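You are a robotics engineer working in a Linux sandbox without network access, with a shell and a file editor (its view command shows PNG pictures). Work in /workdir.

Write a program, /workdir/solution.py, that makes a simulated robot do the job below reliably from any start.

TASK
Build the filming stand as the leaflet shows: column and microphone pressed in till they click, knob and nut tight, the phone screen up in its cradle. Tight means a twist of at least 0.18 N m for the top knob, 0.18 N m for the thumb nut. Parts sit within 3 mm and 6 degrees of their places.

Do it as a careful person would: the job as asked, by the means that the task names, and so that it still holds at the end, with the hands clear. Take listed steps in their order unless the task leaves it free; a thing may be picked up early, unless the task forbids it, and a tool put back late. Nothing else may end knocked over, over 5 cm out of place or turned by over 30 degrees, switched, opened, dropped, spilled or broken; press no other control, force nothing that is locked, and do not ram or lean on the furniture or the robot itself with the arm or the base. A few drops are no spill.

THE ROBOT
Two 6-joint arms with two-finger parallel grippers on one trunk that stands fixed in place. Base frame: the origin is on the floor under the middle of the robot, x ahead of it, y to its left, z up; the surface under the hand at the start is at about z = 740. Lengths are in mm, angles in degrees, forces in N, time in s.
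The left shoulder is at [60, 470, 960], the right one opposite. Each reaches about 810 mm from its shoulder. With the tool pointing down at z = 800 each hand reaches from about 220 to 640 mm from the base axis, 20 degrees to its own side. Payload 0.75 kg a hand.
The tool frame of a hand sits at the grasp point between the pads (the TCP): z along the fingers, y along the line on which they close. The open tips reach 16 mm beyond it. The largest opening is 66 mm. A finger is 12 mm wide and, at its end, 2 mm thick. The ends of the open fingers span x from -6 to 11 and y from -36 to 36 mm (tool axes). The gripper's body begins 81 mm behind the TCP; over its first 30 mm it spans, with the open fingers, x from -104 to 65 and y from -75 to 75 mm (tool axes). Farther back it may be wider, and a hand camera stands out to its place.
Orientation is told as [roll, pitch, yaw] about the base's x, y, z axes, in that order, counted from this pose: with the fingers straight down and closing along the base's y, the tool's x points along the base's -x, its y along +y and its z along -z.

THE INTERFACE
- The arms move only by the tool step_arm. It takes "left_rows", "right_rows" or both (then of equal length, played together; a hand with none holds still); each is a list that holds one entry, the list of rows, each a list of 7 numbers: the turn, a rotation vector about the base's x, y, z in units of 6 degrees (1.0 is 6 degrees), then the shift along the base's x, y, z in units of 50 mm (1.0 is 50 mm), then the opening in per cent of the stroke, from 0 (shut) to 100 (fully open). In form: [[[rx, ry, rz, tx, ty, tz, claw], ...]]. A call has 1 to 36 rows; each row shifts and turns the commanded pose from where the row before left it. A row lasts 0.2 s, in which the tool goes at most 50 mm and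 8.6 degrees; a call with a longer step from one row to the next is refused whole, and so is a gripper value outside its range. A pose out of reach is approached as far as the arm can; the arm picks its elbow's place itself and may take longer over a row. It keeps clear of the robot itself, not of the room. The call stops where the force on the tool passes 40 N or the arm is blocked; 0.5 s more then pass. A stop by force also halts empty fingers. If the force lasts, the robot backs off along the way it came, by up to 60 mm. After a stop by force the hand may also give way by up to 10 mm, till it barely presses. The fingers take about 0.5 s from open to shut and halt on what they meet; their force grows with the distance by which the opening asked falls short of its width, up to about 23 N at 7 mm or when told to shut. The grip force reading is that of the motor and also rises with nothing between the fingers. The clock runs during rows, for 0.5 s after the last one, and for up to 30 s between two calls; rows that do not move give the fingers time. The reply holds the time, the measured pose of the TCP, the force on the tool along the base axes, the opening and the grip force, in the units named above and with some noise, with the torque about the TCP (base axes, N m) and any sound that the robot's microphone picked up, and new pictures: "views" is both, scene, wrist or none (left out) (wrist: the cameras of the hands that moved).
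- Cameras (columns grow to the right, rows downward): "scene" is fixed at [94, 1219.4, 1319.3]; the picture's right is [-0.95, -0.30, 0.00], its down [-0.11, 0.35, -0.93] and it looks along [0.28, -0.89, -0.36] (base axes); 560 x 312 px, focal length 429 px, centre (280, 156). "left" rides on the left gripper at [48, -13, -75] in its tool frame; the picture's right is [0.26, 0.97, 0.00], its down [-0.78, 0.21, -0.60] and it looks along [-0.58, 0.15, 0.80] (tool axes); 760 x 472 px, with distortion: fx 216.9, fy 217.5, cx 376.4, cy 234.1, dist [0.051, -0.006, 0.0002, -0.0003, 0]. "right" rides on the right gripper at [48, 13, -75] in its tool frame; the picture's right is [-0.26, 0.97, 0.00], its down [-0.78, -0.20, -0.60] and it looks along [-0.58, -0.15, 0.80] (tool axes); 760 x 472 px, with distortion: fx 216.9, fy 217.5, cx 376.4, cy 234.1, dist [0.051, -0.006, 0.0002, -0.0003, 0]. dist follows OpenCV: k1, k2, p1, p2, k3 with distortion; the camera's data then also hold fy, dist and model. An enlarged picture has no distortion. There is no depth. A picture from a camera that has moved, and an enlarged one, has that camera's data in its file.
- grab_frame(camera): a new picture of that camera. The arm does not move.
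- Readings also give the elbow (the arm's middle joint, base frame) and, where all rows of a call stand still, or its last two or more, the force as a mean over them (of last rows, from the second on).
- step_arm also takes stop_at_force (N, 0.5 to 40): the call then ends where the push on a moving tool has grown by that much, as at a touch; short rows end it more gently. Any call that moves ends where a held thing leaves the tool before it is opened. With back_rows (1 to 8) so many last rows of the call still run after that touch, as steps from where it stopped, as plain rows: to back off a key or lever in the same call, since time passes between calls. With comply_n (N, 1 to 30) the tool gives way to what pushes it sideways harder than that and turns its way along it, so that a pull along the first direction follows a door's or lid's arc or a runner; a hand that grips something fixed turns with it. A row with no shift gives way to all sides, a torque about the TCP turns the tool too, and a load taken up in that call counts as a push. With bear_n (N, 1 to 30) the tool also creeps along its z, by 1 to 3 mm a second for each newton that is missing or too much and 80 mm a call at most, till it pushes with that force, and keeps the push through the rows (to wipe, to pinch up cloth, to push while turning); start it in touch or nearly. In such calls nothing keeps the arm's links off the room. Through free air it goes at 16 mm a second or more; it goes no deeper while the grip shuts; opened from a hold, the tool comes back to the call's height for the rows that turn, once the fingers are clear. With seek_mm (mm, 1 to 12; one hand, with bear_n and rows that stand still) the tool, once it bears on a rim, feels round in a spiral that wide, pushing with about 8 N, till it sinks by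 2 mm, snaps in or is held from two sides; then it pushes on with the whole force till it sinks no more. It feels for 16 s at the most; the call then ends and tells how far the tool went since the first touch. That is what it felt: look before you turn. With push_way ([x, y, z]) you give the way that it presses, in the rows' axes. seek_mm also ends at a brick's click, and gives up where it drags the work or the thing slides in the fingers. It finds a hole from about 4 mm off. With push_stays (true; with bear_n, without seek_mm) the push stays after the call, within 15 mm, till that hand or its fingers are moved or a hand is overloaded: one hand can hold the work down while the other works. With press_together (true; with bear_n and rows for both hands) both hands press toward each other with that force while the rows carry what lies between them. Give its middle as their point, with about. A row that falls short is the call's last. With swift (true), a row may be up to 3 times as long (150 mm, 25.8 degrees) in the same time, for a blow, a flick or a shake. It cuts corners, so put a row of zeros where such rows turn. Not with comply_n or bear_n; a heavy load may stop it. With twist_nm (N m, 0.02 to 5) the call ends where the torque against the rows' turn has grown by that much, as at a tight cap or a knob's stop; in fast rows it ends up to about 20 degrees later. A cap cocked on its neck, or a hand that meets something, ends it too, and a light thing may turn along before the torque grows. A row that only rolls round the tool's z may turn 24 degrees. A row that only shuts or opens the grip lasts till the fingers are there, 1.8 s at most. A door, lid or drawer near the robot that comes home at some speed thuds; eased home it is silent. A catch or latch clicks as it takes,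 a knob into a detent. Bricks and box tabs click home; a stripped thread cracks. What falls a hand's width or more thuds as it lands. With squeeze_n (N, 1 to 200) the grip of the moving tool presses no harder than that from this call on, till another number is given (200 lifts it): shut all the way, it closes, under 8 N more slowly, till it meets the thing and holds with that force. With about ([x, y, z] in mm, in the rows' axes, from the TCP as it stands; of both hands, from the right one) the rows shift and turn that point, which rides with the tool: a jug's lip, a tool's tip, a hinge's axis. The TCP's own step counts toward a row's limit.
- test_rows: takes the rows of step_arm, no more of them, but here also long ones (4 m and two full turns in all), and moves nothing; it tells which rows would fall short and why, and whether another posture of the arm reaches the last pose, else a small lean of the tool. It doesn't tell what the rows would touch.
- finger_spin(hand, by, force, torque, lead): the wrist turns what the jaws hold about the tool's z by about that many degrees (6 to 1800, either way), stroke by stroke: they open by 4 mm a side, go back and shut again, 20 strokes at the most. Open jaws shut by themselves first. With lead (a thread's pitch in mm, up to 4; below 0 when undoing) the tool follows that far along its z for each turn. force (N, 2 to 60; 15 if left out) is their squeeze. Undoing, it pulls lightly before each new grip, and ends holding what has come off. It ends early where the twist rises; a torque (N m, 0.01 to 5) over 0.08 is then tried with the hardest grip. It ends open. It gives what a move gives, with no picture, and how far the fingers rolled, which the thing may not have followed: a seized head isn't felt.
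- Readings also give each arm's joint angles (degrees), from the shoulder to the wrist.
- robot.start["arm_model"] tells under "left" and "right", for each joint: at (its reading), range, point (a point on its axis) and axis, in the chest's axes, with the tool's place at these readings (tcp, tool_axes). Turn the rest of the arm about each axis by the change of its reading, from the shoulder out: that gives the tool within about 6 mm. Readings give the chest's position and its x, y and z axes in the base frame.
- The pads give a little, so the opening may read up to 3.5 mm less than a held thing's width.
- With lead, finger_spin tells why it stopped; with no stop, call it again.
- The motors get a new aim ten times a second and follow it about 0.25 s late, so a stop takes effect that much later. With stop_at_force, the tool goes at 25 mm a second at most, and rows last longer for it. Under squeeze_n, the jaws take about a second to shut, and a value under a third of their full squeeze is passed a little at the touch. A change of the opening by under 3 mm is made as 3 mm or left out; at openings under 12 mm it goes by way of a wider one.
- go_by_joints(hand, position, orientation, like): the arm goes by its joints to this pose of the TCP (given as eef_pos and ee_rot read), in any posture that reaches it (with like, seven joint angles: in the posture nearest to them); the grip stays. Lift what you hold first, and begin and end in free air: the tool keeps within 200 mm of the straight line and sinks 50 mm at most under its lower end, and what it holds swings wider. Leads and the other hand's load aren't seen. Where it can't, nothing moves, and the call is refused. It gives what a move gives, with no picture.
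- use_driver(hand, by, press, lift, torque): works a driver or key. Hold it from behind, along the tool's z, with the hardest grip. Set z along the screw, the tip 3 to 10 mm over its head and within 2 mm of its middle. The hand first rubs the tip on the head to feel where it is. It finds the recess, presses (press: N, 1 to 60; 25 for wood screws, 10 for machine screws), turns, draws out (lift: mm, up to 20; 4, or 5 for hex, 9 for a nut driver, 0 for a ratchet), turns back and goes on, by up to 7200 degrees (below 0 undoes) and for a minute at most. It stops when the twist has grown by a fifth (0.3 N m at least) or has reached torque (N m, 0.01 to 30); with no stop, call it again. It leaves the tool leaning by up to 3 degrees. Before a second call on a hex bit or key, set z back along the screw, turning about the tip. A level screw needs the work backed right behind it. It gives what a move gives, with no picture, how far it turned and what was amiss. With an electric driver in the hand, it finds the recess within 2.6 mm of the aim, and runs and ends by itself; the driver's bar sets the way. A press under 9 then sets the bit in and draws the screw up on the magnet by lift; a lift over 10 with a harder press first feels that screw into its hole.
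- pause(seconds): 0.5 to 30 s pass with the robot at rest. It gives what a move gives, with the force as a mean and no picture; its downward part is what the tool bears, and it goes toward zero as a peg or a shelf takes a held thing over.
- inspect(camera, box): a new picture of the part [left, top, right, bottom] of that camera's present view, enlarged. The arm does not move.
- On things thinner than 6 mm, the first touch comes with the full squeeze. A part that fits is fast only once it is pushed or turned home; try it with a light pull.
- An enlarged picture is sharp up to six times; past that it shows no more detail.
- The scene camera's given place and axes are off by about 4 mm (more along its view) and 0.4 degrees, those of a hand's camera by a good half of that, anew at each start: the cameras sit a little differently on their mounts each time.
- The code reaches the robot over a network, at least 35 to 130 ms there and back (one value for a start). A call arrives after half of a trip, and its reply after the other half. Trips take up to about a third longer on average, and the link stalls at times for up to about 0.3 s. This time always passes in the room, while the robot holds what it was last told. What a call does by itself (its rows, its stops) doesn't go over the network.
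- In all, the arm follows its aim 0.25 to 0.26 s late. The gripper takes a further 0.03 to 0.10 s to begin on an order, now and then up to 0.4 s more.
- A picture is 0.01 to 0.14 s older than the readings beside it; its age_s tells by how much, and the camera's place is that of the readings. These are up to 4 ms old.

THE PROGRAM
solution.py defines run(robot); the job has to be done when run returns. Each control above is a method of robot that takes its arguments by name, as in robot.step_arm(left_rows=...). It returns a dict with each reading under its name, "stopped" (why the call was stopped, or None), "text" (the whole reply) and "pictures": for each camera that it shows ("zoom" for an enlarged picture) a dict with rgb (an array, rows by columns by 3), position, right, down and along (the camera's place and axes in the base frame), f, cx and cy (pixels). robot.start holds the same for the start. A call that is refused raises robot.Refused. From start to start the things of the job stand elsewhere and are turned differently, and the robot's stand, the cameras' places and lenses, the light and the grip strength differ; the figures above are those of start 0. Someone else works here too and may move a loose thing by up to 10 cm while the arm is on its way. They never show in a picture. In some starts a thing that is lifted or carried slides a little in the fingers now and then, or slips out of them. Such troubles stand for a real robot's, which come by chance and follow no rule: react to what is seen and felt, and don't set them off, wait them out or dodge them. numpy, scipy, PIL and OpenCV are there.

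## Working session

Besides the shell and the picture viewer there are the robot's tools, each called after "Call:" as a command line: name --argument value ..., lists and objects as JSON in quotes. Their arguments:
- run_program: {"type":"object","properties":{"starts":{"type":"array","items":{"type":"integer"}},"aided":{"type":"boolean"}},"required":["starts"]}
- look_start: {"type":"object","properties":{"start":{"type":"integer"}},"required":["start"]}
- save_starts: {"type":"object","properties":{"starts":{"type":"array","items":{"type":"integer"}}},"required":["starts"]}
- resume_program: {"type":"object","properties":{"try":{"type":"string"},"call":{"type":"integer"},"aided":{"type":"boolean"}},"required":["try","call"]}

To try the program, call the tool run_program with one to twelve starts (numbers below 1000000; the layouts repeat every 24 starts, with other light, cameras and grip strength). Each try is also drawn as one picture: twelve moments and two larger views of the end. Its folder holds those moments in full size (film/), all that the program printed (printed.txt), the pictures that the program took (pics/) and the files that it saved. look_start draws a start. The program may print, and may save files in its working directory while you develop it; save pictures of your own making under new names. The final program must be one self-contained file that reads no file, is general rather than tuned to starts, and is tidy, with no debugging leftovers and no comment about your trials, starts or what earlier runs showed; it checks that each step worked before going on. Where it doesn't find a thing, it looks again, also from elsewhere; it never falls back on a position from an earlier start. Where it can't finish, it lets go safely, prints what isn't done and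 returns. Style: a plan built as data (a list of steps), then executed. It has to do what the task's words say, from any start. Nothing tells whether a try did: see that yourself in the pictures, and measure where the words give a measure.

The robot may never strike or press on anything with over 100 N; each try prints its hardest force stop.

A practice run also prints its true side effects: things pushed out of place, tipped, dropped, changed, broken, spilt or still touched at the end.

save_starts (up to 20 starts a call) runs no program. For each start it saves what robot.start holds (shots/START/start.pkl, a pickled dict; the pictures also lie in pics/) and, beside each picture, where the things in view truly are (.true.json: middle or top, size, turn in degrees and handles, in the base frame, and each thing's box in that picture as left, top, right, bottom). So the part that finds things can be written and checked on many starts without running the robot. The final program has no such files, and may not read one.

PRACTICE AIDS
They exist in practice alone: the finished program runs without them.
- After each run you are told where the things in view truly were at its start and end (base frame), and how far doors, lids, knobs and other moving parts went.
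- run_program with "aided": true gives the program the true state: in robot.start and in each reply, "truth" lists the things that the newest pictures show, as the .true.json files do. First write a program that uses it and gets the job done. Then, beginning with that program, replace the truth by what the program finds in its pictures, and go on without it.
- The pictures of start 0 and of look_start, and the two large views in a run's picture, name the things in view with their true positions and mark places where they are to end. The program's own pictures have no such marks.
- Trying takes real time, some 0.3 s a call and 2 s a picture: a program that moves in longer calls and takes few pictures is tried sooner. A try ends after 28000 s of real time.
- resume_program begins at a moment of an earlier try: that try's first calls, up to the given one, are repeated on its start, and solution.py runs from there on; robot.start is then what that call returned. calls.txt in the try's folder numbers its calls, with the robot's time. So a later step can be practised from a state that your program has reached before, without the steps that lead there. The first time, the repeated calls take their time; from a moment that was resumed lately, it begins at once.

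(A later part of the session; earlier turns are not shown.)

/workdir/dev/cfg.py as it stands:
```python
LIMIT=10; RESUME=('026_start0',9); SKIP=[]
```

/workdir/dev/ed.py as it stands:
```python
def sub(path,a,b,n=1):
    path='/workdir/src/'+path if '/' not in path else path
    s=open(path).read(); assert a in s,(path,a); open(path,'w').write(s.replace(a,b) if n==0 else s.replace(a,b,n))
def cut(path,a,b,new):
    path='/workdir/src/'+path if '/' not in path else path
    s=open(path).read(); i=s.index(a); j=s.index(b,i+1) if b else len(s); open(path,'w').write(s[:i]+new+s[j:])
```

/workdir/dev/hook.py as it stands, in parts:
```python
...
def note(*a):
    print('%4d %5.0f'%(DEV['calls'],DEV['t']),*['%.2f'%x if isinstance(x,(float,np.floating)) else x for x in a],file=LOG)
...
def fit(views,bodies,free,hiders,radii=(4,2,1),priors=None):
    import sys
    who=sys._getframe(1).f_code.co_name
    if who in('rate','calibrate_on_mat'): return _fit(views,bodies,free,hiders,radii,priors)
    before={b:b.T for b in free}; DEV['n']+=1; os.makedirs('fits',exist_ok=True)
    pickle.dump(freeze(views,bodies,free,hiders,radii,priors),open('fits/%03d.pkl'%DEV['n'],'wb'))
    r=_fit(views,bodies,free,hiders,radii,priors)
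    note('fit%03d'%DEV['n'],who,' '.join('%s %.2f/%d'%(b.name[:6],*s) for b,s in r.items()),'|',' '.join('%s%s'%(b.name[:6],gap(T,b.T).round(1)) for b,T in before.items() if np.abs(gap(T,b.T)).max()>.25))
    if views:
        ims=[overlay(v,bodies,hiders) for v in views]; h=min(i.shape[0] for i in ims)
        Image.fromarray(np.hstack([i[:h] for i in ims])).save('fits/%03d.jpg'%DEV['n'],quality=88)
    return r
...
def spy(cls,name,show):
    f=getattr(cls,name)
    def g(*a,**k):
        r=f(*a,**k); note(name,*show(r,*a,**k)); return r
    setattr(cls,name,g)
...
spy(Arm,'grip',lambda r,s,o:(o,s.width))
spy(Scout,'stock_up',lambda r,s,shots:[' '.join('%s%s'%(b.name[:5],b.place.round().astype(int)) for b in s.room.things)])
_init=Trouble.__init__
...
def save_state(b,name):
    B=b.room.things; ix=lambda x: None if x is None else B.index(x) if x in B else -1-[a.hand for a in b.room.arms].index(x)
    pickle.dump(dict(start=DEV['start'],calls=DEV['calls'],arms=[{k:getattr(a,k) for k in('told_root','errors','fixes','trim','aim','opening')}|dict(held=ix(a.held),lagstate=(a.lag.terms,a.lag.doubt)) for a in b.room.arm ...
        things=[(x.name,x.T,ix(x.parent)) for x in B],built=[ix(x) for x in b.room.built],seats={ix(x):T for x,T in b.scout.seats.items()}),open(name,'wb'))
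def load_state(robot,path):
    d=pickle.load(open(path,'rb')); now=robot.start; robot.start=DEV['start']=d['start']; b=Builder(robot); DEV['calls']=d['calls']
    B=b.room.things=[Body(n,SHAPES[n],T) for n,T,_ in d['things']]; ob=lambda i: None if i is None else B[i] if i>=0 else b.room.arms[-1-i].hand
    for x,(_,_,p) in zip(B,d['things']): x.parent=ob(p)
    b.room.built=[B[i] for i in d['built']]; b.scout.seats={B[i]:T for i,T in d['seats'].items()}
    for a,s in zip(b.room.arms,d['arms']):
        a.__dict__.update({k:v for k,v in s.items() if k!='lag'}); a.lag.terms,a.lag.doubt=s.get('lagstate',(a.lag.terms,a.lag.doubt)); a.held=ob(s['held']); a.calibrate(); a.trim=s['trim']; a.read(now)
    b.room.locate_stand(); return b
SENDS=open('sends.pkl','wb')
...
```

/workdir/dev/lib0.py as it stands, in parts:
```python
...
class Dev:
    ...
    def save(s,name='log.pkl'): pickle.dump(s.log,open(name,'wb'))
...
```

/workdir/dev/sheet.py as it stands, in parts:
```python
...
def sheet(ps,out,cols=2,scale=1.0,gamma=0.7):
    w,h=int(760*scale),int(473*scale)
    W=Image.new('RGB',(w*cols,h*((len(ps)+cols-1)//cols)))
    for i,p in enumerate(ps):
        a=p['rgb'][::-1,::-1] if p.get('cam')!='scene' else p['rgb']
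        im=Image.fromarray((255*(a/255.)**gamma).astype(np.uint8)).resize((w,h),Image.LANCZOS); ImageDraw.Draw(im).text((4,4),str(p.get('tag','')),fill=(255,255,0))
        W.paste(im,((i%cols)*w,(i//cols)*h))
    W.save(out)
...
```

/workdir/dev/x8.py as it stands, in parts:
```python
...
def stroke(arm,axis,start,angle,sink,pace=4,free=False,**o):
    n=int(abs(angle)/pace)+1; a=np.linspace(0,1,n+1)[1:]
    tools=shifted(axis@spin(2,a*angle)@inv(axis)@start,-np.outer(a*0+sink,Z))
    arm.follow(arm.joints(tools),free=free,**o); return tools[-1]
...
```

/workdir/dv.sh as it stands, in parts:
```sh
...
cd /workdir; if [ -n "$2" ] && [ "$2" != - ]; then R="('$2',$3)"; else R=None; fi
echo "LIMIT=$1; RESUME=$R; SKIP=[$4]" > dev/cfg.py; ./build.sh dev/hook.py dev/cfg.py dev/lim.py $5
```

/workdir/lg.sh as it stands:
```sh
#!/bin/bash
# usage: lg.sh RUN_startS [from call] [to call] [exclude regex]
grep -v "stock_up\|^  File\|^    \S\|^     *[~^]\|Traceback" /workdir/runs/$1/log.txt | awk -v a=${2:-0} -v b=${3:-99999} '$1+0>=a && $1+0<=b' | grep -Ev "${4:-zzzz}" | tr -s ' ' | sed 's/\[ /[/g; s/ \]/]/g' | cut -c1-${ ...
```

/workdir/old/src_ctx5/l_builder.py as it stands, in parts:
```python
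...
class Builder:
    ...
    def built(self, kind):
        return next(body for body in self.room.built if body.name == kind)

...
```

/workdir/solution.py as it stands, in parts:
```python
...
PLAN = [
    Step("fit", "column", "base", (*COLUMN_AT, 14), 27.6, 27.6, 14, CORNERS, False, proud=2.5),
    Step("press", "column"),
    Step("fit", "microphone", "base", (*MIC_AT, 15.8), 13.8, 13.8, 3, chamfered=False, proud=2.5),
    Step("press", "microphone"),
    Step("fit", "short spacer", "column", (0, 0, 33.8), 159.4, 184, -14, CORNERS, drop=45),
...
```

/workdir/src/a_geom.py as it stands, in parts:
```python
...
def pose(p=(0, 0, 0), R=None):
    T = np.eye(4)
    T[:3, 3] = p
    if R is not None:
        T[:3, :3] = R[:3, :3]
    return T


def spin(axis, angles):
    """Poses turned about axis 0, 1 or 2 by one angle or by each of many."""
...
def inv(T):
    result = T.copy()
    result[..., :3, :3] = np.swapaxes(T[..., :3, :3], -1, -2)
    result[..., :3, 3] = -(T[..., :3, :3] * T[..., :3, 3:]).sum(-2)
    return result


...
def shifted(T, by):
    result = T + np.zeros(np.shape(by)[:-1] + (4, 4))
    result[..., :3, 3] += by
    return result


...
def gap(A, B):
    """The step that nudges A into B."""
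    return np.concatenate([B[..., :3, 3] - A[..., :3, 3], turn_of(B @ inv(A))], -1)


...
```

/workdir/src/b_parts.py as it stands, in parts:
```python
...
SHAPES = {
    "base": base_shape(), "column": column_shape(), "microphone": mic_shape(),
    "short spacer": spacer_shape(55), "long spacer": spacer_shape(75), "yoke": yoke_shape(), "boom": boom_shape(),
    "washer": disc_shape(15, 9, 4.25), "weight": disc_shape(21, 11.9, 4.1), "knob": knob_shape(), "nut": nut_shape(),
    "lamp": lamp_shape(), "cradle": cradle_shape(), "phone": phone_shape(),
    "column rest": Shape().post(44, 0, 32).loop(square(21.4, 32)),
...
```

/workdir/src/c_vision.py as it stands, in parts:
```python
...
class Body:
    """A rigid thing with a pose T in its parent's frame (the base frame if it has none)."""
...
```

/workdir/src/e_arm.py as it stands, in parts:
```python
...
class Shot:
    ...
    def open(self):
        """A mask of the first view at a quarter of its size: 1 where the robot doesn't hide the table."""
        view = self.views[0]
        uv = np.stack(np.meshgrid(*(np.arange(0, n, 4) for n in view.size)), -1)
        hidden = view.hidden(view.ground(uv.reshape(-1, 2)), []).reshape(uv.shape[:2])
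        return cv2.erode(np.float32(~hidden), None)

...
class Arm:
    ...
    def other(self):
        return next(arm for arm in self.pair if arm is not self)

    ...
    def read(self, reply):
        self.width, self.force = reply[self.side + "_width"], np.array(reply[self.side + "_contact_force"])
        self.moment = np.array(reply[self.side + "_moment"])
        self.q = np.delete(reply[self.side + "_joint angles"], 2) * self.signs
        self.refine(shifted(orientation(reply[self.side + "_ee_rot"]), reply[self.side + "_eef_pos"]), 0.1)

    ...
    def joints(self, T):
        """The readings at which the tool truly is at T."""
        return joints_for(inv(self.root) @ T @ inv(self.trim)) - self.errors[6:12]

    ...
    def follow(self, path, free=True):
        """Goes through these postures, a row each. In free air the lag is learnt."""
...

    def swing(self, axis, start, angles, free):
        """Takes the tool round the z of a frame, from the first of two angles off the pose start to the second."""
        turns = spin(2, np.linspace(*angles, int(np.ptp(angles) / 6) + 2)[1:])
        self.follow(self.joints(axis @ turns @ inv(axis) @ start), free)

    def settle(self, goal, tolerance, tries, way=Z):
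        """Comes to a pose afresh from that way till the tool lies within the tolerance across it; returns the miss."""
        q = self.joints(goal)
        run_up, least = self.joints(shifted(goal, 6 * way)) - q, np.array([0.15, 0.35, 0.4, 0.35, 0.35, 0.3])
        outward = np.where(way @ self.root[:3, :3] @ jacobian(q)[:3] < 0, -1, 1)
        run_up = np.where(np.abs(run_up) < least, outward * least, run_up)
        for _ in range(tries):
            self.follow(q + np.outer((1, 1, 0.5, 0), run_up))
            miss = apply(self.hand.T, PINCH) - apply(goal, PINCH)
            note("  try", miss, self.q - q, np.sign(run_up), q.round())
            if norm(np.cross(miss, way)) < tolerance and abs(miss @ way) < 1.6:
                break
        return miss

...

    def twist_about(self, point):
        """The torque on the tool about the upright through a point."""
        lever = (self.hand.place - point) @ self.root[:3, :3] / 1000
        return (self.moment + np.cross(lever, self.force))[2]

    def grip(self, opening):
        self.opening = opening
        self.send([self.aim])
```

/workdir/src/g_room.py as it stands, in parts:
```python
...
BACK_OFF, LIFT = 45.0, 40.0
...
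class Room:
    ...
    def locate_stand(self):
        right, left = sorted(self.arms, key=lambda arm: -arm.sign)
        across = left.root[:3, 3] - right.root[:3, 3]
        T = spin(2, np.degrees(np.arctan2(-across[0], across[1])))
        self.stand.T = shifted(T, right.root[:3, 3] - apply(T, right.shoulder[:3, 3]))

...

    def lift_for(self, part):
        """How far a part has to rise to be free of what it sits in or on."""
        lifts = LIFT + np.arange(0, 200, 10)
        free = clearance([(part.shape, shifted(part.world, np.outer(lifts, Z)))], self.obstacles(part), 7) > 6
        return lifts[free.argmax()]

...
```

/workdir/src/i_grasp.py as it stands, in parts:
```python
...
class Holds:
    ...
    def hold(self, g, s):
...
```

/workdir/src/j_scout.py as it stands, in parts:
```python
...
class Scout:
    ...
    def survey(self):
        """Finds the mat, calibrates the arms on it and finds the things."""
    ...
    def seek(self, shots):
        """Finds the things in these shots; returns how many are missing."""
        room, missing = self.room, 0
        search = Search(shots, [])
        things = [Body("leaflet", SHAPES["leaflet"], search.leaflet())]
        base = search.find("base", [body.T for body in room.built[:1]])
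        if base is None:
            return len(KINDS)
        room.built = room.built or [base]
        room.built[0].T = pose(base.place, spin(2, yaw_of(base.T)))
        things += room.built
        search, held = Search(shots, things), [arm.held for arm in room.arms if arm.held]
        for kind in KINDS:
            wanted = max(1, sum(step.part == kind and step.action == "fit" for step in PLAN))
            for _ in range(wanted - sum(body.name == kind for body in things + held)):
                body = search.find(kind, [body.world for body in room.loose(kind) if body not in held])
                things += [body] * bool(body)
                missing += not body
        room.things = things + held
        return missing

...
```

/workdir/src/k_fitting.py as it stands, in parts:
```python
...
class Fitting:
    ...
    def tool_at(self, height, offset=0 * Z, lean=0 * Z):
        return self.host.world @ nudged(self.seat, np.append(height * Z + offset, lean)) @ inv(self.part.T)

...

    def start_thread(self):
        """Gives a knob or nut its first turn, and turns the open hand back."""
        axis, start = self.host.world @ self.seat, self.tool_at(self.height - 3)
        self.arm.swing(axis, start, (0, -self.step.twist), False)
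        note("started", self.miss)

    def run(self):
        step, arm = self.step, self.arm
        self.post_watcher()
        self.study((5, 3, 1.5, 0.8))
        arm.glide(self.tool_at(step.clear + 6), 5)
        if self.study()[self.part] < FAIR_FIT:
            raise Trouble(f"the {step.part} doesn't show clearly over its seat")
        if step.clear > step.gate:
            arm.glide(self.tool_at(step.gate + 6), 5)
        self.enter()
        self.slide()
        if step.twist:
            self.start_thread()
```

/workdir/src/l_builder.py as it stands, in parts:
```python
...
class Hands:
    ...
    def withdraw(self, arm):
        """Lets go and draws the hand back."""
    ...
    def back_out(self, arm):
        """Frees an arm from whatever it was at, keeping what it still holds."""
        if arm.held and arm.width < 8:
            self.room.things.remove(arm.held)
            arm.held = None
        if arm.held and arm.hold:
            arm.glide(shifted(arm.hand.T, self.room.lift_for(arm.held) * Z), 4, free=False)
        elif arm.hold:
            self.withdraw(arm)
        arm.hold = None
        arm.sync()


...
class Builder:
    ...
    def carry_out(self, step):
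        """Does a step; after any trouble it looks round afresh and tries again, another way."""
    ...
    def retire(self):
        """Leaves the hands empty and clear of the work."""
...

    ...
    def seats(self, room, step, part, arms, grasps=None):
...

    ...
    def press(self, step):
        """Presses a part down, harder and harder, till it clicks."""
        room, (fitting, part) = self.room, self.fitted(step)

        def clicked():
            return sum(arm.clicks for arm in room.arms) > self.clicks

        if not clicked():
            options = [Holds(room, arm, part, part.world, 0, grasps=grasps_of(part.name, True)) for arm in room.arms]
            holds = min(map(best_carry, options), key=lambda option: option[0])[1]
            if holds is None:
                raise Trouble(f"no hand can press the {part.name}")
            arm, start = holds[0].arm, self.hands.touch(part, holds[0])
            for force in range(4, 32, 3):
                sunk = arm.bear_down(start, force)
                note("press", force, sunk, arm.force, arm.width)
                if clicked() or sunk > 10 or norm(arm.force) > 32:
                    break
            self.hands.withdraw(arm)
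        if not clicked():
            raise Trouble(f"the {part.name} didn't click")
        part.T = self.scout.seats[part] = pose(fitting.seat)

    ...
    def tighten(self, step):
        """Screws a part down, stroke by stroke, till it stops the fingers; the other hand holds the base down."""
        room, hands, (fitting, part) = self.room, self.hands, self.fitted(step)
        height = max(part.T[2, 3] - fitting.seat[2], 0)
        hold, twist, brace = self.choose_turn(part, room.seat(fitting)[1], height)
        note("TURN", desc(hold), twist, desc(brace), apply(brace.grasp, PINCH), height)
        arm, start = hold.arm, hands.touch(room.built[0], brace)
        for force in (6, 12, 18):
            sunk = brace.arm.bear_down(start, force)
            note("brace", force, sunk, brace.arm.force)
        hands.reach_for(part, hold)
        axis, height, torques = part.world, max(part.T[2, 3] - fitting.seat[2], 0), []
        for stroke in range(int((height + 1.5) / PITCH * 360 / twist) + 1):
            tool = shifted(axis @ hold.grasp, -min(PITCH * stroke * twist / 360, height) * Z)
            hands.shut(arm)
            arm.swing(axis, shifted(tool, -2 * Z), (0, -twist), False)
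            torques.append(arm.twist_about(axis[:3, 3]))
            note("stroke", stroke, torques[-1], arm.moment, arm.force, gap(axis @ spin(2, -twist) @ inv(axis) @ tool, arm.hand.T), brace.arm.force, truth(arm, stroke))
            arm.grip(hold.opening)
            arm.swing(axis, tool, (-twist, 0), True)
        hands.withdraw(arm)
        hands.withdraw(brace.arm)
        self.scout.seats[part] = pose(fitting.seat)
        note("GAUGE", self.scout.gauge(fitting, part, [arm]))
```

```bash
cd /workdir && python3 - <<'E'
exec(open('dev/ed.py').read())
cut('e_arm.py','    def swing(','    def settle(','')
cut('e_arm.py','    def twist_about(','    def grip(','''    def stroke(self, axis, start, angle, opening):
        """Turns what the fingers hold clockwise about the z of a frame, opens them and goes back to the pose start.

        Returns the torque that the turn met at its end."""
        tools = axis @ spin(2, np.linspace(0, -angle, int(angle / 6) + 2)) @ inv(axis) @ start
        self.follow(self.joints(shifted(tools[1:], -2 * Z)), free=False)
        lever = (self.hand.place - axis[:3, 3]) @ self.root[:3, :3] / 1000
        torque = (self.moment + np.cross(lever, self.force))[2]
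        note("stroke", torque, self.moment, self.force, gap(tools[-1], self.hand.T).round(1), self.other.force, truth(self))
        self.grip(opening)
        self.follow(self.joints(tools[-2::-1]))
        return torque

''')
cut('k_fitting.py','    def start_thread','    def run(self)','')
sub('k_fitting.py','            self.start_thread()','            arm.stroke(self.host.world @ self.seat, self.tool_at(self.height), step.twist, self.hold.opening)')
cut('l_builder.py','            arm.swing(axis, shifted(tool','        hands.withdraw(arm)\n        hands.withdraw(brace','''            torques.append(arm.stroke(axis, tool, twist, hold.opening))
''')
sub('g_room.py','def lift_for(self, part):','def lift_for(self, part, least=LIFT):')
sub('g_room.py','lifts = LIFT + np.arange','lifts = least + np.arange')
sub('l_builder.py','self.room.lift_for(arm.held) * Z','self.room.lift_for(arm.held, 0) * Z')
sub('l_builder.py','arm.width < 8','arm.width < 3')
sub('j_scout.py','pose(base.place, spin','pose(base.place * (1, 1, 0), spin')
sub('dev/hook.py'.join(['/workdir/','']),"spy(Scout,'stock_up',lambda r,s,shots:[","spy(Scout,'seek',lambda r,s,shots:['stock_up',r,")
sub('/workdir/dev/hook.py',"seats={ix(x):T for x,T in b.scout.seats.items()}),","seats={ix(x):T for x,T in b.scout.seats.items()},foreseen=b.foreseen,clicks=sum(a.clicks for a in b.room.arms)-b.clicks),")
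sub('/workdir/dev/hook.py',"    b.room.locate_stand(); return b","""    b.placed=dict(zip([s for s in PLAN if s.action=='fit'],b.room.built[1:])); b.foreseen=d.get('foreseen',True); b.clicks=-d.get('clicks',0)
    if 'foreseen' not in d:
        B.append(Body('leaflet',SHAPES['leaflet'],pose((181,110,0))))
        for s,x in b.placed.items(): x.T=b.scout.seats[x]=pose(s.seat)
    b.room.locate_stand(); return b
def truth(arm,names=('top knob','stand base','thumb nut')):
    DEV['k']=DEV.get('k',0)+1
    if not DEV['start'].get('truth') or DEV['k']%3: return ''
    T=arm.robot.grab_frame(camera=arm.side).get('truth') or []
    T=T['things'] if isinstance(T,dict) else T
    return [(t['name'][:9],t['centre'],t['yaw'],t['tilt']) for t in T if t['name'] in names]""")
sub('/workdir/dev/hook.py',"if who in('rate','calibrate_on_mat'): return","if who=='match': who=sys._getframe(2).f_code.co_name\n    if who in('rate','calibrate_on_mat'): return")
E
cat > dev/lim.py <<'E'
def _run(robot):
    DEV['start']=dict(robot.start)
    if RESUME: builder=load_state(robot,'/workdir/runs/%s/state_%d.pkl'%RESUME)
    else: builder=Builder(robot); builder.scout.survey()
    try:
        for k in range(RESUME[1] if RESUME else 0,LIMIT):
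            save_state(builder,'state_%d.pkl'%k); note('STATE',k)
            if k not in SKIP: builder.carry_out(PLAN[k])
        save_state(builder,'state_%d.pkl'%LIMIT); note('STATE',LIMIT)
    except Trouble as e: print('GAVE UP',e); builder.retire(); return
    if LIMIT==len(PLAN): builder.retire()
_print=print
def print(*a,**k):
    if k or not str(a[0]).startswith('Trouble in'): _print(*a,**k)
    else: _print(str(a[0])[10:110])
E
python3 -m pyflakes --version 2>/dev/null; ./dv.sh 19 026_start0 9; grep -n "STATE 9" runs/026_start0/log.txt
```

```text
2527 solution.py
236: 400   680 STATE 9
```

Call:
resume_program --try "026_start0" --call 400 --aided true

```text
start 0: the program ran to its end; ended at 2745 s after 1070 calls; force stops 1, the hardest at 48 N; side effects: none; picture: runs/029_start0/film.png
truly, at the start (base frame, mm): short spacer middle [423.0, 122.0, 773.0], turned -163.0 degrees; long spacer middle [383.0, 22.0, 783.0], turned -8.0 degrees; lamp yoke middle [625.0, 328.0, 754.0], turned 90.0 degrees; spot lamp middle [634.0, -249.0, 769.0], turned -109.0 degrees; spot lamp middle [630.0, -358.0, 769.0], turned -91.0 degrees; camera boom middle [503.0, 255.0, 774.0], turned 0.0 degrees; thick washer middle [544.0, -369.0, 750.0], turned 93.0 degrees; counterweight middle [503.0, -154.0, 752.0], turned 10.0 degrees; counterweight middle [551.0, -256.0, 752.0], turned -65.0 degrees; phone cradle middle [381.0, 343.0, 753.0], turned 91.0 degrees; phone middle [425.0, -195.0, 762.0], turned -90.0 degrees; square column middle [567.0, -157.0, 759.0], turned -122.0 degrees; top knob middle [488.0, -359.0, 758.0], turned -180.0 degrees; thumb nut middle [395.0, -282.0, 754.0], turned 101.0 degrees; microphone middle [498.0,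 -300.0, 756.0], turned -12.0 degrees; stand base middle [500.0, 5.0, 767.0], turned -90.0 degrees
truly, at the end (base frame, mm): short spacer middle [528.0, -4.0, 822.0], turned -64.0 degrees; long spacer middle [528.0, -4.0, 903.0], turned 26.0 degrees; lamp yoke middle [502.0, -16.0, 857.0], turned -64.0 degrees; spot lamp middle [521.0, -114.0, 864.0], turned -22.0 degrees; spot lamp middle [438.0, 59.0, 864.0], turned 117.0 degrees; camera boom middle [510.0, -13.0, 968.0], turned -63.0 degrees; thick washer middle [528.0, -3.0, 961.0], turned 46.0 degrees; counterweight middle [577.0, 22.0, 962.0], turned -21.0 degrees; counterweight middle [576.0, 22.0, 974.0], turned 33.0 degrees; phone cradle middle [382.0, 344.0, 753.0], turned 91.0 degrees; phone middle [426.0, -211.0, 762.0], turned -96.0 degrees; square column middle [528.0, -4.0, 869.0], turned -152.0 degrees; top knob middle [528.0, -4.0, 977.0], turned -115.0 degrees; thumb nut middle [577.0, 22.0, 988.0], turned 73.0 degrees; microphone middle [556.0, -59.0, 799.0], turned -78.0 degrees
 'fit knob': no hand can bring the knob to its place
 'fit knob': the knob doesn't show clearly over its seat
 'fit knob': the right arm can't reach that far
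 'fit knob': no hand can bring the knob to its place
 'tighten nut': there is no free way for the right arm
 'tighten nut': the left arm was stopped (stopped in row 9 (right hand): the force on the tool passe
 'tighten nut': the nut is not where it was
 'tighten nut': the nut is not between the fingers
 'tighten nut': the nut is not where it was
 'tighten nut': the nut is not between the fingers
GAVE UP 'tighten nut' failed again and again
```

```bash
cd /workdir && W=170 ./lg.sh 029_start0 400 520 "  try" | head -90
```

```text
 400 0 STATE 9
 400 0 choose ===== knob [-27. -364. -0.] r50u az-89 c2 | r50u az19 c3 [0. 0. 10.] True
 402 686 fit001 look_at knob 0.86/160 | knob[0.7 -2. -0.1 0.1 0.3 0.]
 406 692 grip 0 31.10
 408 694 fit002 look_at_load knob 0.64/66 | knob[-6.3 -1. 6.6 0.3 -4.2 -0.3]
 408 694 fit003 look_at_load knob 0.24/32 | knob[1.2 -0. 2.6 0.1 12.7 -0.2]
 408 694 fit004 look_at_load knob 0.25/31 | knob[1. 0.1 2.7 0.4 11.7 -0.7]
 408 694 fit005 look_at_load knob 0.67/69 | knob[-3.4 -1.2 1.6 0.9 -4.7 -0.9]
 408 694 fit006 look_at_load knob 0.71/85 | knob[2.1 -1. 5. 0.3 4.4 -0.4]
 408 694 fit007 look_at_load knob 0.52/76 | knob[1. 0.4 1.3 0.7 -0.3 -0.8]
 408 694 fit008 look_at_load knob 0.64/97 | knob[-3.2 0.2 4.1 0.9 -0.1 -1.]
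 408 694 fit009 look_at_load knob 0.40/47 | knob[-2.3 -0.2 2.3 1.4 -0.3 -1.7]
 408 694 fit010 look_at_load knob 0.46/51 | knob[0.1 -0.2 -2.1 0.6 0.5 -0.7]
 408 694 fit011 look_at_load knob 0.19/28 | knob[0.5 -0.2 1.2 -0.1 10.1 0.2]
 408 694 fit012 look_at_load knob 0.73/74 | knob[2.6 -1.3 -1.7 1.2 -4.9 -1.3]
 408 694 fit013 look_at_load knob 0.17/18 | knob[1.8 -1. 1.5 -0.9 -1.7 1.]
 408 694 fit014 look_at_load knob 0.75/40 | knob[-2.9 0.1 -1.7 0.8 1.1 -1.]
 408 694 fit015 look_at_load knob 0.44/63 | knob[-1.1 1.7 4.8 0.4 -1.7 -0.4]
 408 694 fit016 look_at_load knob 0.25/40 | knob[-3. 0.4 -1.6 -1.3 -3.5 1.4]
 408 694 fit017 look_at_load knob 0.65/67 | knob[-5.5 -0.9 5.6 0.3 5. -0.3]
 408 694 fit018 look_at_load knob 0.62/64 | knob[-6.7 -0.9 7.7 0.5 -13.5 -0.6]
 408 694 fit019 look_at_load knob 0.24/29 | knob[-0.9 0.1 -0.1 -1.7 4.4 1.1]
 408 694 fit020 look_at_load knob 0.49/86 | knob[0.7 0.5 -1.1 -0.3 -0.2 0.7]
 408 694 fit021 look_at_load knob 0.43/64 | knob[1.5 0. -3.1 4.2 -9.6 -0.9]
 408 694 fit022 look_at_load knob 0.68/89 | knob[-4. -0.3 4.2 -0.5 1. 2.9]
 408 694 fit023 look_at_load knob 0.45/69 | knob[2.1 -0.3 -2.4 3.6 -1.2 -0.6]
 408 694 fit024 look_at_load knob 0.54/74 | knob[-5.5 -0.8 8.6 0.1 -0.2 2.3]
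 408 694 fit025 look_at_load knob 0.38/56 | knob[1.2 -0. 1.4 1.3 5.6 -0.1]
 408 694 fit026 look_at_load knob 0.53/71 | knob[-5.5 -0.8 10.8 0.2 -9.3 2.6]
 408 694 fit027 look_at_load knob 0.37/45 | knob[-4.9 0.4 4.8 -0.6 -1.8 -0.1]
 408 694 fit028 look_at_load knob 0.36/46 | knob[-4.1 -0.7 5.2 0.4 -12.2 2.3]
 408 694 fit029 look_at_load knob 0.41/39 | knob[-5.3 -0.3 2.1 0.8 -1.5 0.3]
 408 694 fit030 look_at_load knob 0.37/52 | knob[-2. -0.2 -1.1 -1.5 15.3 -1.7]
 408 694 fit031 look_at_load knob 0.37/34 | knob[-2.3 0.6 2.2 -0.1 -4.5 -0.1]
 408 694 fit032 look_at_load knob 0.31/33 | knob[-1.7 0.2 1.8 -0.5 12.8 -0.4]
 408 694 fit033 look_at_load knob 0.36/35 | knob[0.2 0.4 1.6 -0.2 4. -0.2]
 408 694 fit034 look_at_load knob 0.38/40 | knob[-0.1 0.6 2.3 -0.3 4.4 -0.2]
 408 694 choose ===== knob [-30. -373. 39.] r50u az-89 c0 | r54u az59 c6 [-6. -4. 9.] True
 410 703 fit035 look_at_load knob 0.72/76 | knob[-2. 0.1 2.2 -0.8 -9.9 0.8]
 410 703 fit036 look_at_load knob 0.33/44 | knob[3.6 1.2 -3.5 -2.1 18.8 5.5]
 410 703 fit037 look_at_load knob 0.34/42 | knob[4.6 -0.1 -3.6 -1.5 24.7 5.1]
 410 703 fit038 look_at_load knob 0.75/80 | knob[0.9 0. -3. -0.7 -10.4 0.7]
 410 703 fit039 look_at_load knob 0.33/49 | knob[1.7 1.3 2. 0.3 12.5 -0.4]
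 410 703 fit040 look_at_load knob 0.27/34 | knob[2.9 0. -2.5 0.1 2.3 -0.1]
 410 703 fit041 look_at_load knob 0.68/72 | knob[-4.9 0.2 7.4 -1. -9.3 1.1]
 410 703 fit042 look_at_load knob 0.46/48 | knob[0.7 0.5 -3. 2. -10.5 -2.1]
 410 703 fit043 look_at_load knob 0.41/36 | knob[3. 0. -1. 0.1 -3.1 -0.1]
 410 703 fit044 look_at_load knob 0.41/49 | knob[3.8 -0.1 -0.3 -0.8 4.3 1.3]
 410 703 fit045 look_at_load knob 0.52/63 | knob[2.3 -0.4 -0.4 1.1 8.1 -2.1]
 410 703 fit046 look_at_load knob 0.61/65 | knob[-1.4 -0.5 -2. -0.1 0.2 0.2]
 410 703 fit047 look_at_load knob 0.81/63 | knob[-1.1 -0.6 -0.5 0.5 -1.6 -0.7]
 410 703 fit048 look_at_load knob 0.29/41 | knob[5.5 0.9 -2.8 1.3 -1.1 -1.8]
 410 703 fit049 look_at_load knob 0.57/82 | knob[1.1 -0.2 -4.2 0.6 -0. -0.9]
 410 703 fit050 look_at_load knob 0.74/78 | knob[-0.4 0. 2.1 -0.7 -0.3 0.7]
 410 703 fit051 look_at_load knob 0.69/72 | knob[-3.5 0.2 2.5 -1. -19.3 1.1]
 410 703 fit052 look_at_load knob 0.76/80 | knob[1.4 0.1 2.2 -0.8 9.2 0.7]
 410 703 fit053 look_at_load knob 0.49/76 | knob[1.8 0.2 -4.9 0.3 -1.2 -0.9]
 410 703 fit054 look_at_load knob 0.72/75 | knob[3.1 0.1 2.6 -0.9 18.7 0.7]
 410 703 fit055 look_at_load knob 0.54/75 | knob[-1.5 0.8 -3. 0. 2. -0.4]
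 410 703 fit056 look_at_load knob 0.35/38 | knob[0.1 -0.5 5.4 -0.4 10. 0.2]
 410 703 fit057 look_at_load knob 0.50/74 | knob[-5.7 -0.6 2.9 0.1 -3.3 1.7]
 410 703 fit058 look_at_load knob 0.29/40 | knob[1.5 0.1 -1.6 -1.1 -1. 0.1]
 410 703 fit059 look_at_load knob 0.39/47 | knob[0.7 0.1 -5.1 0.4 -0.6 1.8]
 410 703 fit060 look_at_load knob 0.32/41 | knob[2.9 -0. -2.5 0.2 -1.5 0.]
 410 703 fit061 look_at_load knob 0.39/39 | knob[-1.6 0.2 -2.6 0.5 -0.4 1.2]
 410 703 fit062 look_at_load knob 0.37/37 | knob[2.6 0.3 1.4 1.4 -4.7 0.5]
 410 703 fit063 look_at_load knob 0.52/78 | knob[3.3 0.2 -8.3 1.7 -6.4 2.9]
 410 703 fit064 look_at_load knob 0.42/41 | knob[3.8 0.7 2.6 1.9 4.4 0.8]
 410 703 fit065 look_at_load knob 0.31/37 | knob[-1.9 0.5 2.5 -0.2 -5.4 -0.2]
 410 703 fit066 look_at_load knob 0.32/32 | knob[1.4 0.8 1. 0.4 -2. 0.3]
 410 703 fit067 look_at_load knob 0.33/27 | knob[2.3 0.4 2.4 -0.2 4.6 -0.1]
 410 703 TROUBLE no hand can bring the knob to its place
 447 773 fit068 look_at_load knob 0.37/46 | knob[-2.2 0.6 4.2 -0.4 1.1 0.6]
 447 773 fit069 look_at_load knob 0.24/21 | knob[0.8 0.9 4.2 0.5 1.7 -0.7]
 447 773 fit070 look_at_load knob 0.25/24 | knob[1.3 0.2 1.5 0.2 -0.1 -0.2]
 447 773 fit071 look_at_load knob 0.33/49 | knob[-0.2 0.5 -0.1 -0.5 -0.7 0.6]
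 447 773 fit072 look_at_load knob 0.40/70 | knob[-2.5 1.5 4.1 0.1 6.2 -0.]
 447 773 fit073 look_at_load knob 0.28/54 | knob[-1.4 1.1 2.3 -0.5 8.2 0.8]
 447 773 fit074 look_at_load knob 0.41/59 | knob[0.3 0.7 -1.9 0.6 -2.4 -0.7]
 447 773 fit075 look_at_load knob 0.61/43 | knob[0.7 -0.1 1.8 -0.1 7.8 0.2]
 447 773 fit076 look_at_load knob 0.96/78 | knob[3.8 1. -3. -0.1 -4.4 0.]
 447 773 choose ===== knob [-195. -506. 325.] r7u az29 c0 | r48u az21 c5 [-1. -1. 10.] True
 449 794 fit077 look_at_load knob 0.65/66 | knob[-4.1 -0.3 4.9 -0.4 -3. 0.3]
 449 794 fit078 look_at_load knob 0.39/60 | knob[-2.9 0.6 -5.4 0.6 -5.4 -0.6]
 449 794 fit079 look_at_load knob 0.27/29 | knob[-0.8 -0.2 4.6 0.4 1.2 -0.5]
 449 794 fit080 look_at_load knob 0.78/80 | knob[-1.1 -0.4 -0.2 -0. -3.1 0.]
 449 794 fit081 look_at_load knob 0.61/73 | knob[5.4 -0.2 -2.2 0.2 2. -0.2]
 449 794 fit082 look_at_load knob 0.66/84 | knob[2.8 0.3 2.1 0.1 2.8 -0.1]
 449 794 fit083 look_at_load knob 0.55/73 | knob[-2.9 -0.5 1.7 -2.4 -2.4 2.4]
 449 794 fit084 look_at_load knob 0.63/73 | knob[-1.4 0.1 1.5 1.1 -1.8 -1.2]
```

View /workdir/runs/029_start0/film.png

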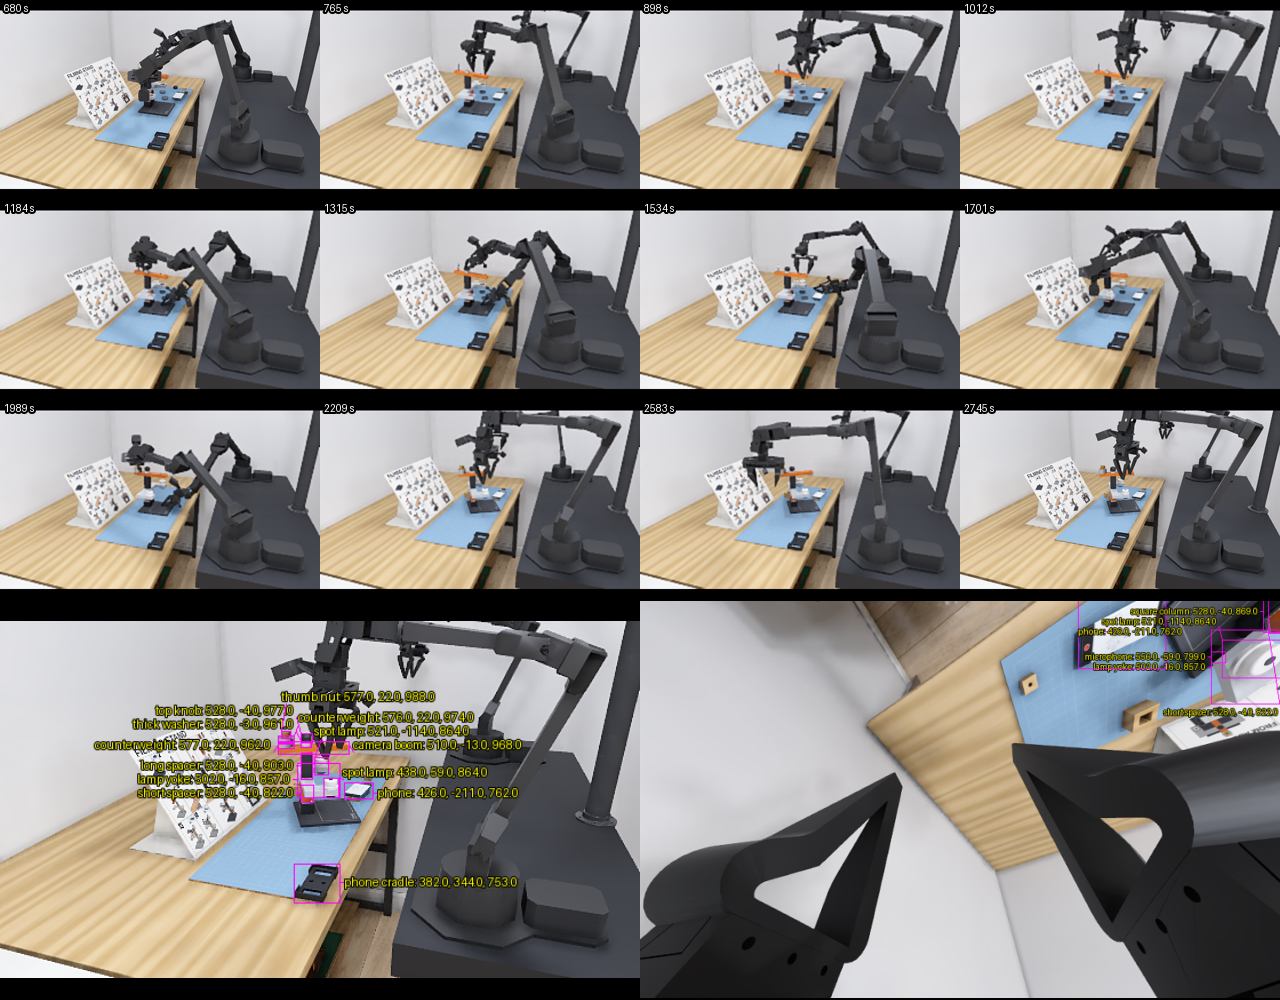

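```bash
cd /workdir && cat dev/fs.py; python3 - <<'E'
from PIL import Image
d='runs/029_start0/fits/'
ims=[Image.open(d+'%03d.jpg'%n).resize((570,354)) for n in (1,2,12,76)]
W=Image.new('RGB',(1140,708))
for i,im in enumerate(ims): W.paste(im,(i%2*570,i//2*354))
W.save('dev/sheet.png')
E
W=150 ./lg.sh 029_start0 450 900 "  try|look_at_load|grip " | grep -v stroke | cut -c1-150 | head -90
```

```text
import sys,cv2,numpy as np
# fs.py RUN n n n ... [cols] : tile fit overlays
run=sys.argv[1]; ims=[]
for a in sys.argv[2:]:
    im=cv2.imread(f'/workdir/runs/{run}/fits/{int(a):03d}.jpg') if a.isdigit() else cv2.imread(f'/workdir/runs/{run}/{a}')
    ims+=[im[:,:im.shape[1]//2],im[:,im.shape[1]//2:]] if im.shape[1]>1200 and a.isdigit() else [im]
ims=[cv2.resize(i,(570,354),interpolation=cv2.INTER_AREA) for i in ims]
while len(ims)%2: ims.append(0*ims[0])
cv2.imwrite('/workdir/dev/sheet.png',np.vstack([np.hstack(ims[i:i+2]) for i in range(0,len(ims),2)]))
 454 806 fit121 study knob 0.34/73 column 0.86/82 long s 0.81/111 boom 0.92/715 washer 0.85/235 | base[2.4 0.6 0. 0. -0. -0.2] hand[-1.4 -1.2 -0.9 -0.
 457 808 fit122 study knob 0.32/64 column 0.72/66 long s 0.83/104 boom 0.89/667 washer 0.94/262 | base[0.6 -0.1 -0. 0. -0. -0.2] hand[-0.2 0.8 -0.4 -0
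 457 808 TROUBLE the knob doesn't show clearly over its seat
 495 875 choose ===== knob [-192. -507. 323.] r7u az30 c0 | r57u az-0 c8 [-5. -4. 9.] True
 497 898 choose ===== knob [24. 1. 253.] r57u az20 c0 | r52u az1 c21 [3. 1. 9.] True
 502 908 fit187 study knob 0.60/130 column 0.62/64 long s 0.86/75 boom 0.90/655 washer 0.50/129 | base[1.7 -0.7 -0. -0. -0. -0.3] hand[0.6 -0.4 -1.1 -
 505 910 fit188 study knob 0.67/140 column 0.53/48 long s 0.74/74 boom 0.93/617 washer 0.90/230 | base[1.7 0.4 0. -0. -0. -0.2] hand[-2.7 0.3 -0.4 -0.
 509 916 enter 0 None sank 0.91 [2.48 -0.31 11.99 -0.03 -0.66 0.18]
 512 918 fit189 study knob 0.58/117 column 0.55/51 long s 0.92/73 boom 0.94/624 washer 0.90/233 | base[-0. 0.3 -0. -0. -0. -0.4] hand[-0.1 0.3 0.2 -0.
 517 926 dipped [2.02 -0.91 12.5 0.13 6.64 0.01] 12.90
 518 927 drawn [-0.36 -0.98 12.61 0.41 6.6 -0.17]
 519 929 enter 1 [1. 0. 0.] sank 4.07 [0.66 -0.14 8.83 0.07 -0.08 0.09]
 519 929 TROUBLE the right arm can't reach that far
 557 995 TROUBLE no hand can bring the knob to its place
 592 1070 choose ===== knob [-196. -505. 325.] r7u az27 c0 | r60u az68 c49 [-4. -1. 9.] True
 594 1092 choose ===== knob [38. 8. 254.] r59u az88 c0 | r47u az29 c43 [-1. -8. 11.] True
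 596 1097 choose ===== knob [23. -10. 248.] r46u az49 c0 | r53u az29 c45 [4. 5. 9.] True
 601 1109 fit355 study knob 0.69/142 column 0.80/80 long s 0.86/108 boom 0.91/801 washer 0.92/261 | base[2.3 0.6 0. 0. -0. -0.3] hand[-1.2 -0.3 -1.1 -
 604 1111 fit356 study knob 0.67/145 column 0.76/74 long s 0.84/108 boom 0.92/778 washer 0.93/255 | base[0.5 -0.3 -0. 0. -0. -0.2] hand[-0.3 0.5 0.9 0
 608 1118 enter 0 None sank 4.47 [0.42 0.1 8.43 0.23 -0.08 -0.23]
 616 1126 fit357 study column 1.00/3 long s 0.90/87 boom 0.91/760 washer 0.92/209 knob 0.72/219 | base[-0.9 0.2 0. 0. -0. -0.1] hand[0.4 -0.1 0.3 0.3 
 618 1126 fit358 gauge knob 0.73/268 | knob[-0.2 0. -0. -0. 0.5 -2.3]
 618 1126 GAUGE knob [0.35 0.05 7.32 0.07 1.77 -2.27]
 618 1126 STATE 10
 618 1126 TURN l50u az-85 c9 75 r45^ az10 c0 [-22. -20. 22.] 7.32
 622 1137 fit359 study base 0.84/908 column 0.83/108 microp 0.74/62 short 0.83/95 yoke 0.99/112 | base[-0.1 -0.3 0. -0. 0. 0.5] hand[0.1 0.3 -0.7 0.1 
 628 1146 brace 6 0.00 [0.9 -0.8 12.3]
 629 1148 brace 12 -0.01 [1.8 2.2 15.3]
 630 1149 brace 18 -0.03 [1.7 -1.2 20.7]
 633 1156 fit360 study column 0.00/0 long s 0.00/0 boom 0.83/184 washer 0.81/139 knob 0.69/155 | base[0. 0.1 0. 0. -0. -0.3] hand[-0. -0.1 -0.5 -0.1 0
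 776 1469 fit361 study column 0.00/0 long s 0.00/0 boom 0.95/235 washer 0.89/139 knob 0.81/180 | base[0.3 0.1 -0. -0. 0. -0.7] hand[-0.3 -0.1 0.8 0. -
 776 1469 GAUGE [0.29 -0.15 -0.07 -0.06 -0.73 -0.]
 776 1469 STATE 11
 776 1469 choose ===== lamp [121. -254. 1.] r18u az22 c0 | r15u az87 c0 [-0. 0. 38.] True
 779 1482 fit362 look_at lamp 0.83/229 | lamp[0.3 0.5 -0. 0.2 2.2 0.1]
 794 1510 fit365 study lamp 0.76/345 base 0.96/365 column 0.88/58 microp 0.92/123 short 1.00/113 yoke 0.79/640 long s 0.96/69 boom 0.00/0 | base[-0.3 
 797 1513 fit366 study lamp 0.75/366 base 0.92/377 column 0.94/62 microp 0.95/125 short 0.99/120 yoke 0.78/614 long s 0.96/75 boom 0.00/0 | 
 802 1521 dipped [1.7 -1.51 20.8 -4.86 -5. -0.13] 23.70
 803 1522 drawn [0.61 0.06 23.49 -4.87 -4.9 -0.28]
 804 1524 enter 0 [-0.71 0.71 0.] sank 5.71 [0.12 -0.64 17.99 -0.06 0.07 -0.06]
 805 1525 slide 6.00 11.99 [0.55 -0.6 13.68 0.04 -0.04 -0.26]
 806 1527 slide 12.00 1.68 [1.01 -0.07 3.77 0.05 -0.18 -0.01]
 807 1528 slide 18 -3.00 [0.91 -0.1 1.06 0.06 -0.27 -0.05]
 808 1530 slide 5.00 -3.00 [1.13 -0.43 0.68 0.14 -0.35 0.11]
 813 1534 fit367 study base 0.90/476 column 0.82/92 microp 0.91/121 short 0.98/171 yoke 0.91/687 long s 0.98/83 boom 0.00/0 lamp 0.76/320 | base[0.4 0
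 813 1534 GAUGE lamp [0.37 -0.11 0.33 -0. -0.34 -0.]
 813 1534 STATE 12
 813 1534 choose ===== lamp [116. -363. 2.] r66u az59 c0 | r65u az40 c1 [0. 0. 38.] False
 815 1540 fit368 look_at lamp 0.90/293 | lamp[1.2 0.5 -0. 0.2 1.7 -1.]
 831 1573 fit371 look_at lamp 0.90/292 | lamp[1. 3.7 1.7 0.3 -0.2 -0.]
 831 1573 choose ===== lamp [-119. 124. 2.] l5^ az87 c0 | l5^ az-69 c0 [0. 0. 38.] True
 834 1586 fit372 look_at lamp 0.82/177 | lamp[-0.2 -1.1 -1. -0.5 0.1 -0.]
 846 1612 fit381 study lamp 0.76/252 base 0.98/316 column 1.00/12 short 1.00/16 yoke 0.90/641 long s 0.00/0 boom 0.00/0 | hand[-1.2 -0.2 0.2 -0.2 -0. 
 849 1614 fit382 study lamp 0.75/305 base 0.97/312 column 0.73/8 short 0.94/15 yoke 0.90/581 long s 0.00/0 boom 0.00/0 | yoke[0.1 -0. 0.7 -0. 0. -0.2]
 853 1620 dipped [1.74 -1.4 21.46 -4.88 -4.98 -0.26] 23.70
 854 1621 drawn [-1. 1.57 20.51 -5.12 -5.03 0.17]
 855 1623 enter 0 [-0.71 0.71 0.] sank 5.99 [-0.48 1.38 17.71 0.18 -0.05 -0.12]
 856 1625 slide 6.00 11.71 [0.25 0.55 12.52 0.03 -0.17 0.]
 857 1626 slide 12.00 0.52 [0.15 0.16 1.32 -0.11 -0.3 0.11]
 858 1627 slide 18 -3.00 [0.4 0.24 0.42 -0.02 -0.27 -0.19]
 863 1631 fit383 study base 0.98/320 column 0.83/10 short 1.00/16 yoke 0.95/595 long s 0.00/0 boom 0.00/0 lamp 0.75/316 | hand[-0.3 -0.2 -0.2 -0. 0. -
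 863 1631 GAUGE lamp [0.17 0.15 0.3 0.19 -0.08 0.]
 863 1631 STATE 13
 863 1631 choose ===== weight [-11. -159. -0.] r55u az99 c24 | r55ud az38 c23 [0. 0. 11.] True
 866 1643 fit384 look_at weight 0.98/256 | weight[1. 1.4 0.8 0.4 0.2 0.]
 877 1660 fit387 study weight 0.95/274 column 0.00/0 long s 0.00/0 boom 0.94/485 washer 0.91/31 knob 0.87/116 | base[-0.5 0.7 0. -0. -0. -0.7] hand[-0
 880 1662 fit388 study weight 0.93/259 column 0.00/0 long s 0.00/0 boom 0.92/442 washer 0.94/32 knob 0.87/129 | base[0. 0.4 -0. -0. 0. -0.5] hand[-0.1
 884 1669 enter 0 None sank 0.86 [0.12 -0.36 39.34 0.25 -0.3 -0.21]
 887 1670 fit389 study weight 0.93/257 column 0.00/0 long s 0.00/0 boom 0.92/499 washer 0.97/35 knob 0.89/135 | base[0.1 0. -0. -0. 0. -0.5] hand[-0.1
 890 1675 dipped [-0.09 0.42 42.28 -4.88 -5.12 -0.22] 40.20
 891 1677 drawn [2.18 -1.08 40.37 -4.8 -5.22 0.3]
 892 1679 enter 1 [-0.71 0.71 0.] sank 0.35 [2.78 -0.92 39.85 0.49 -0.81 -0.24]
 895 1680 fit390 study weight 0.95/262 column 0.00/0 long s 0.00/0 boom 0.93/505 washer 0.97/34 knob 0.89/137 | base[0.1 0.3 -0. -0. 0. -0.3]
 900 1688 dipped [0.66 0.12 39.9 5.16 4.76 -0.02] 40.20
```

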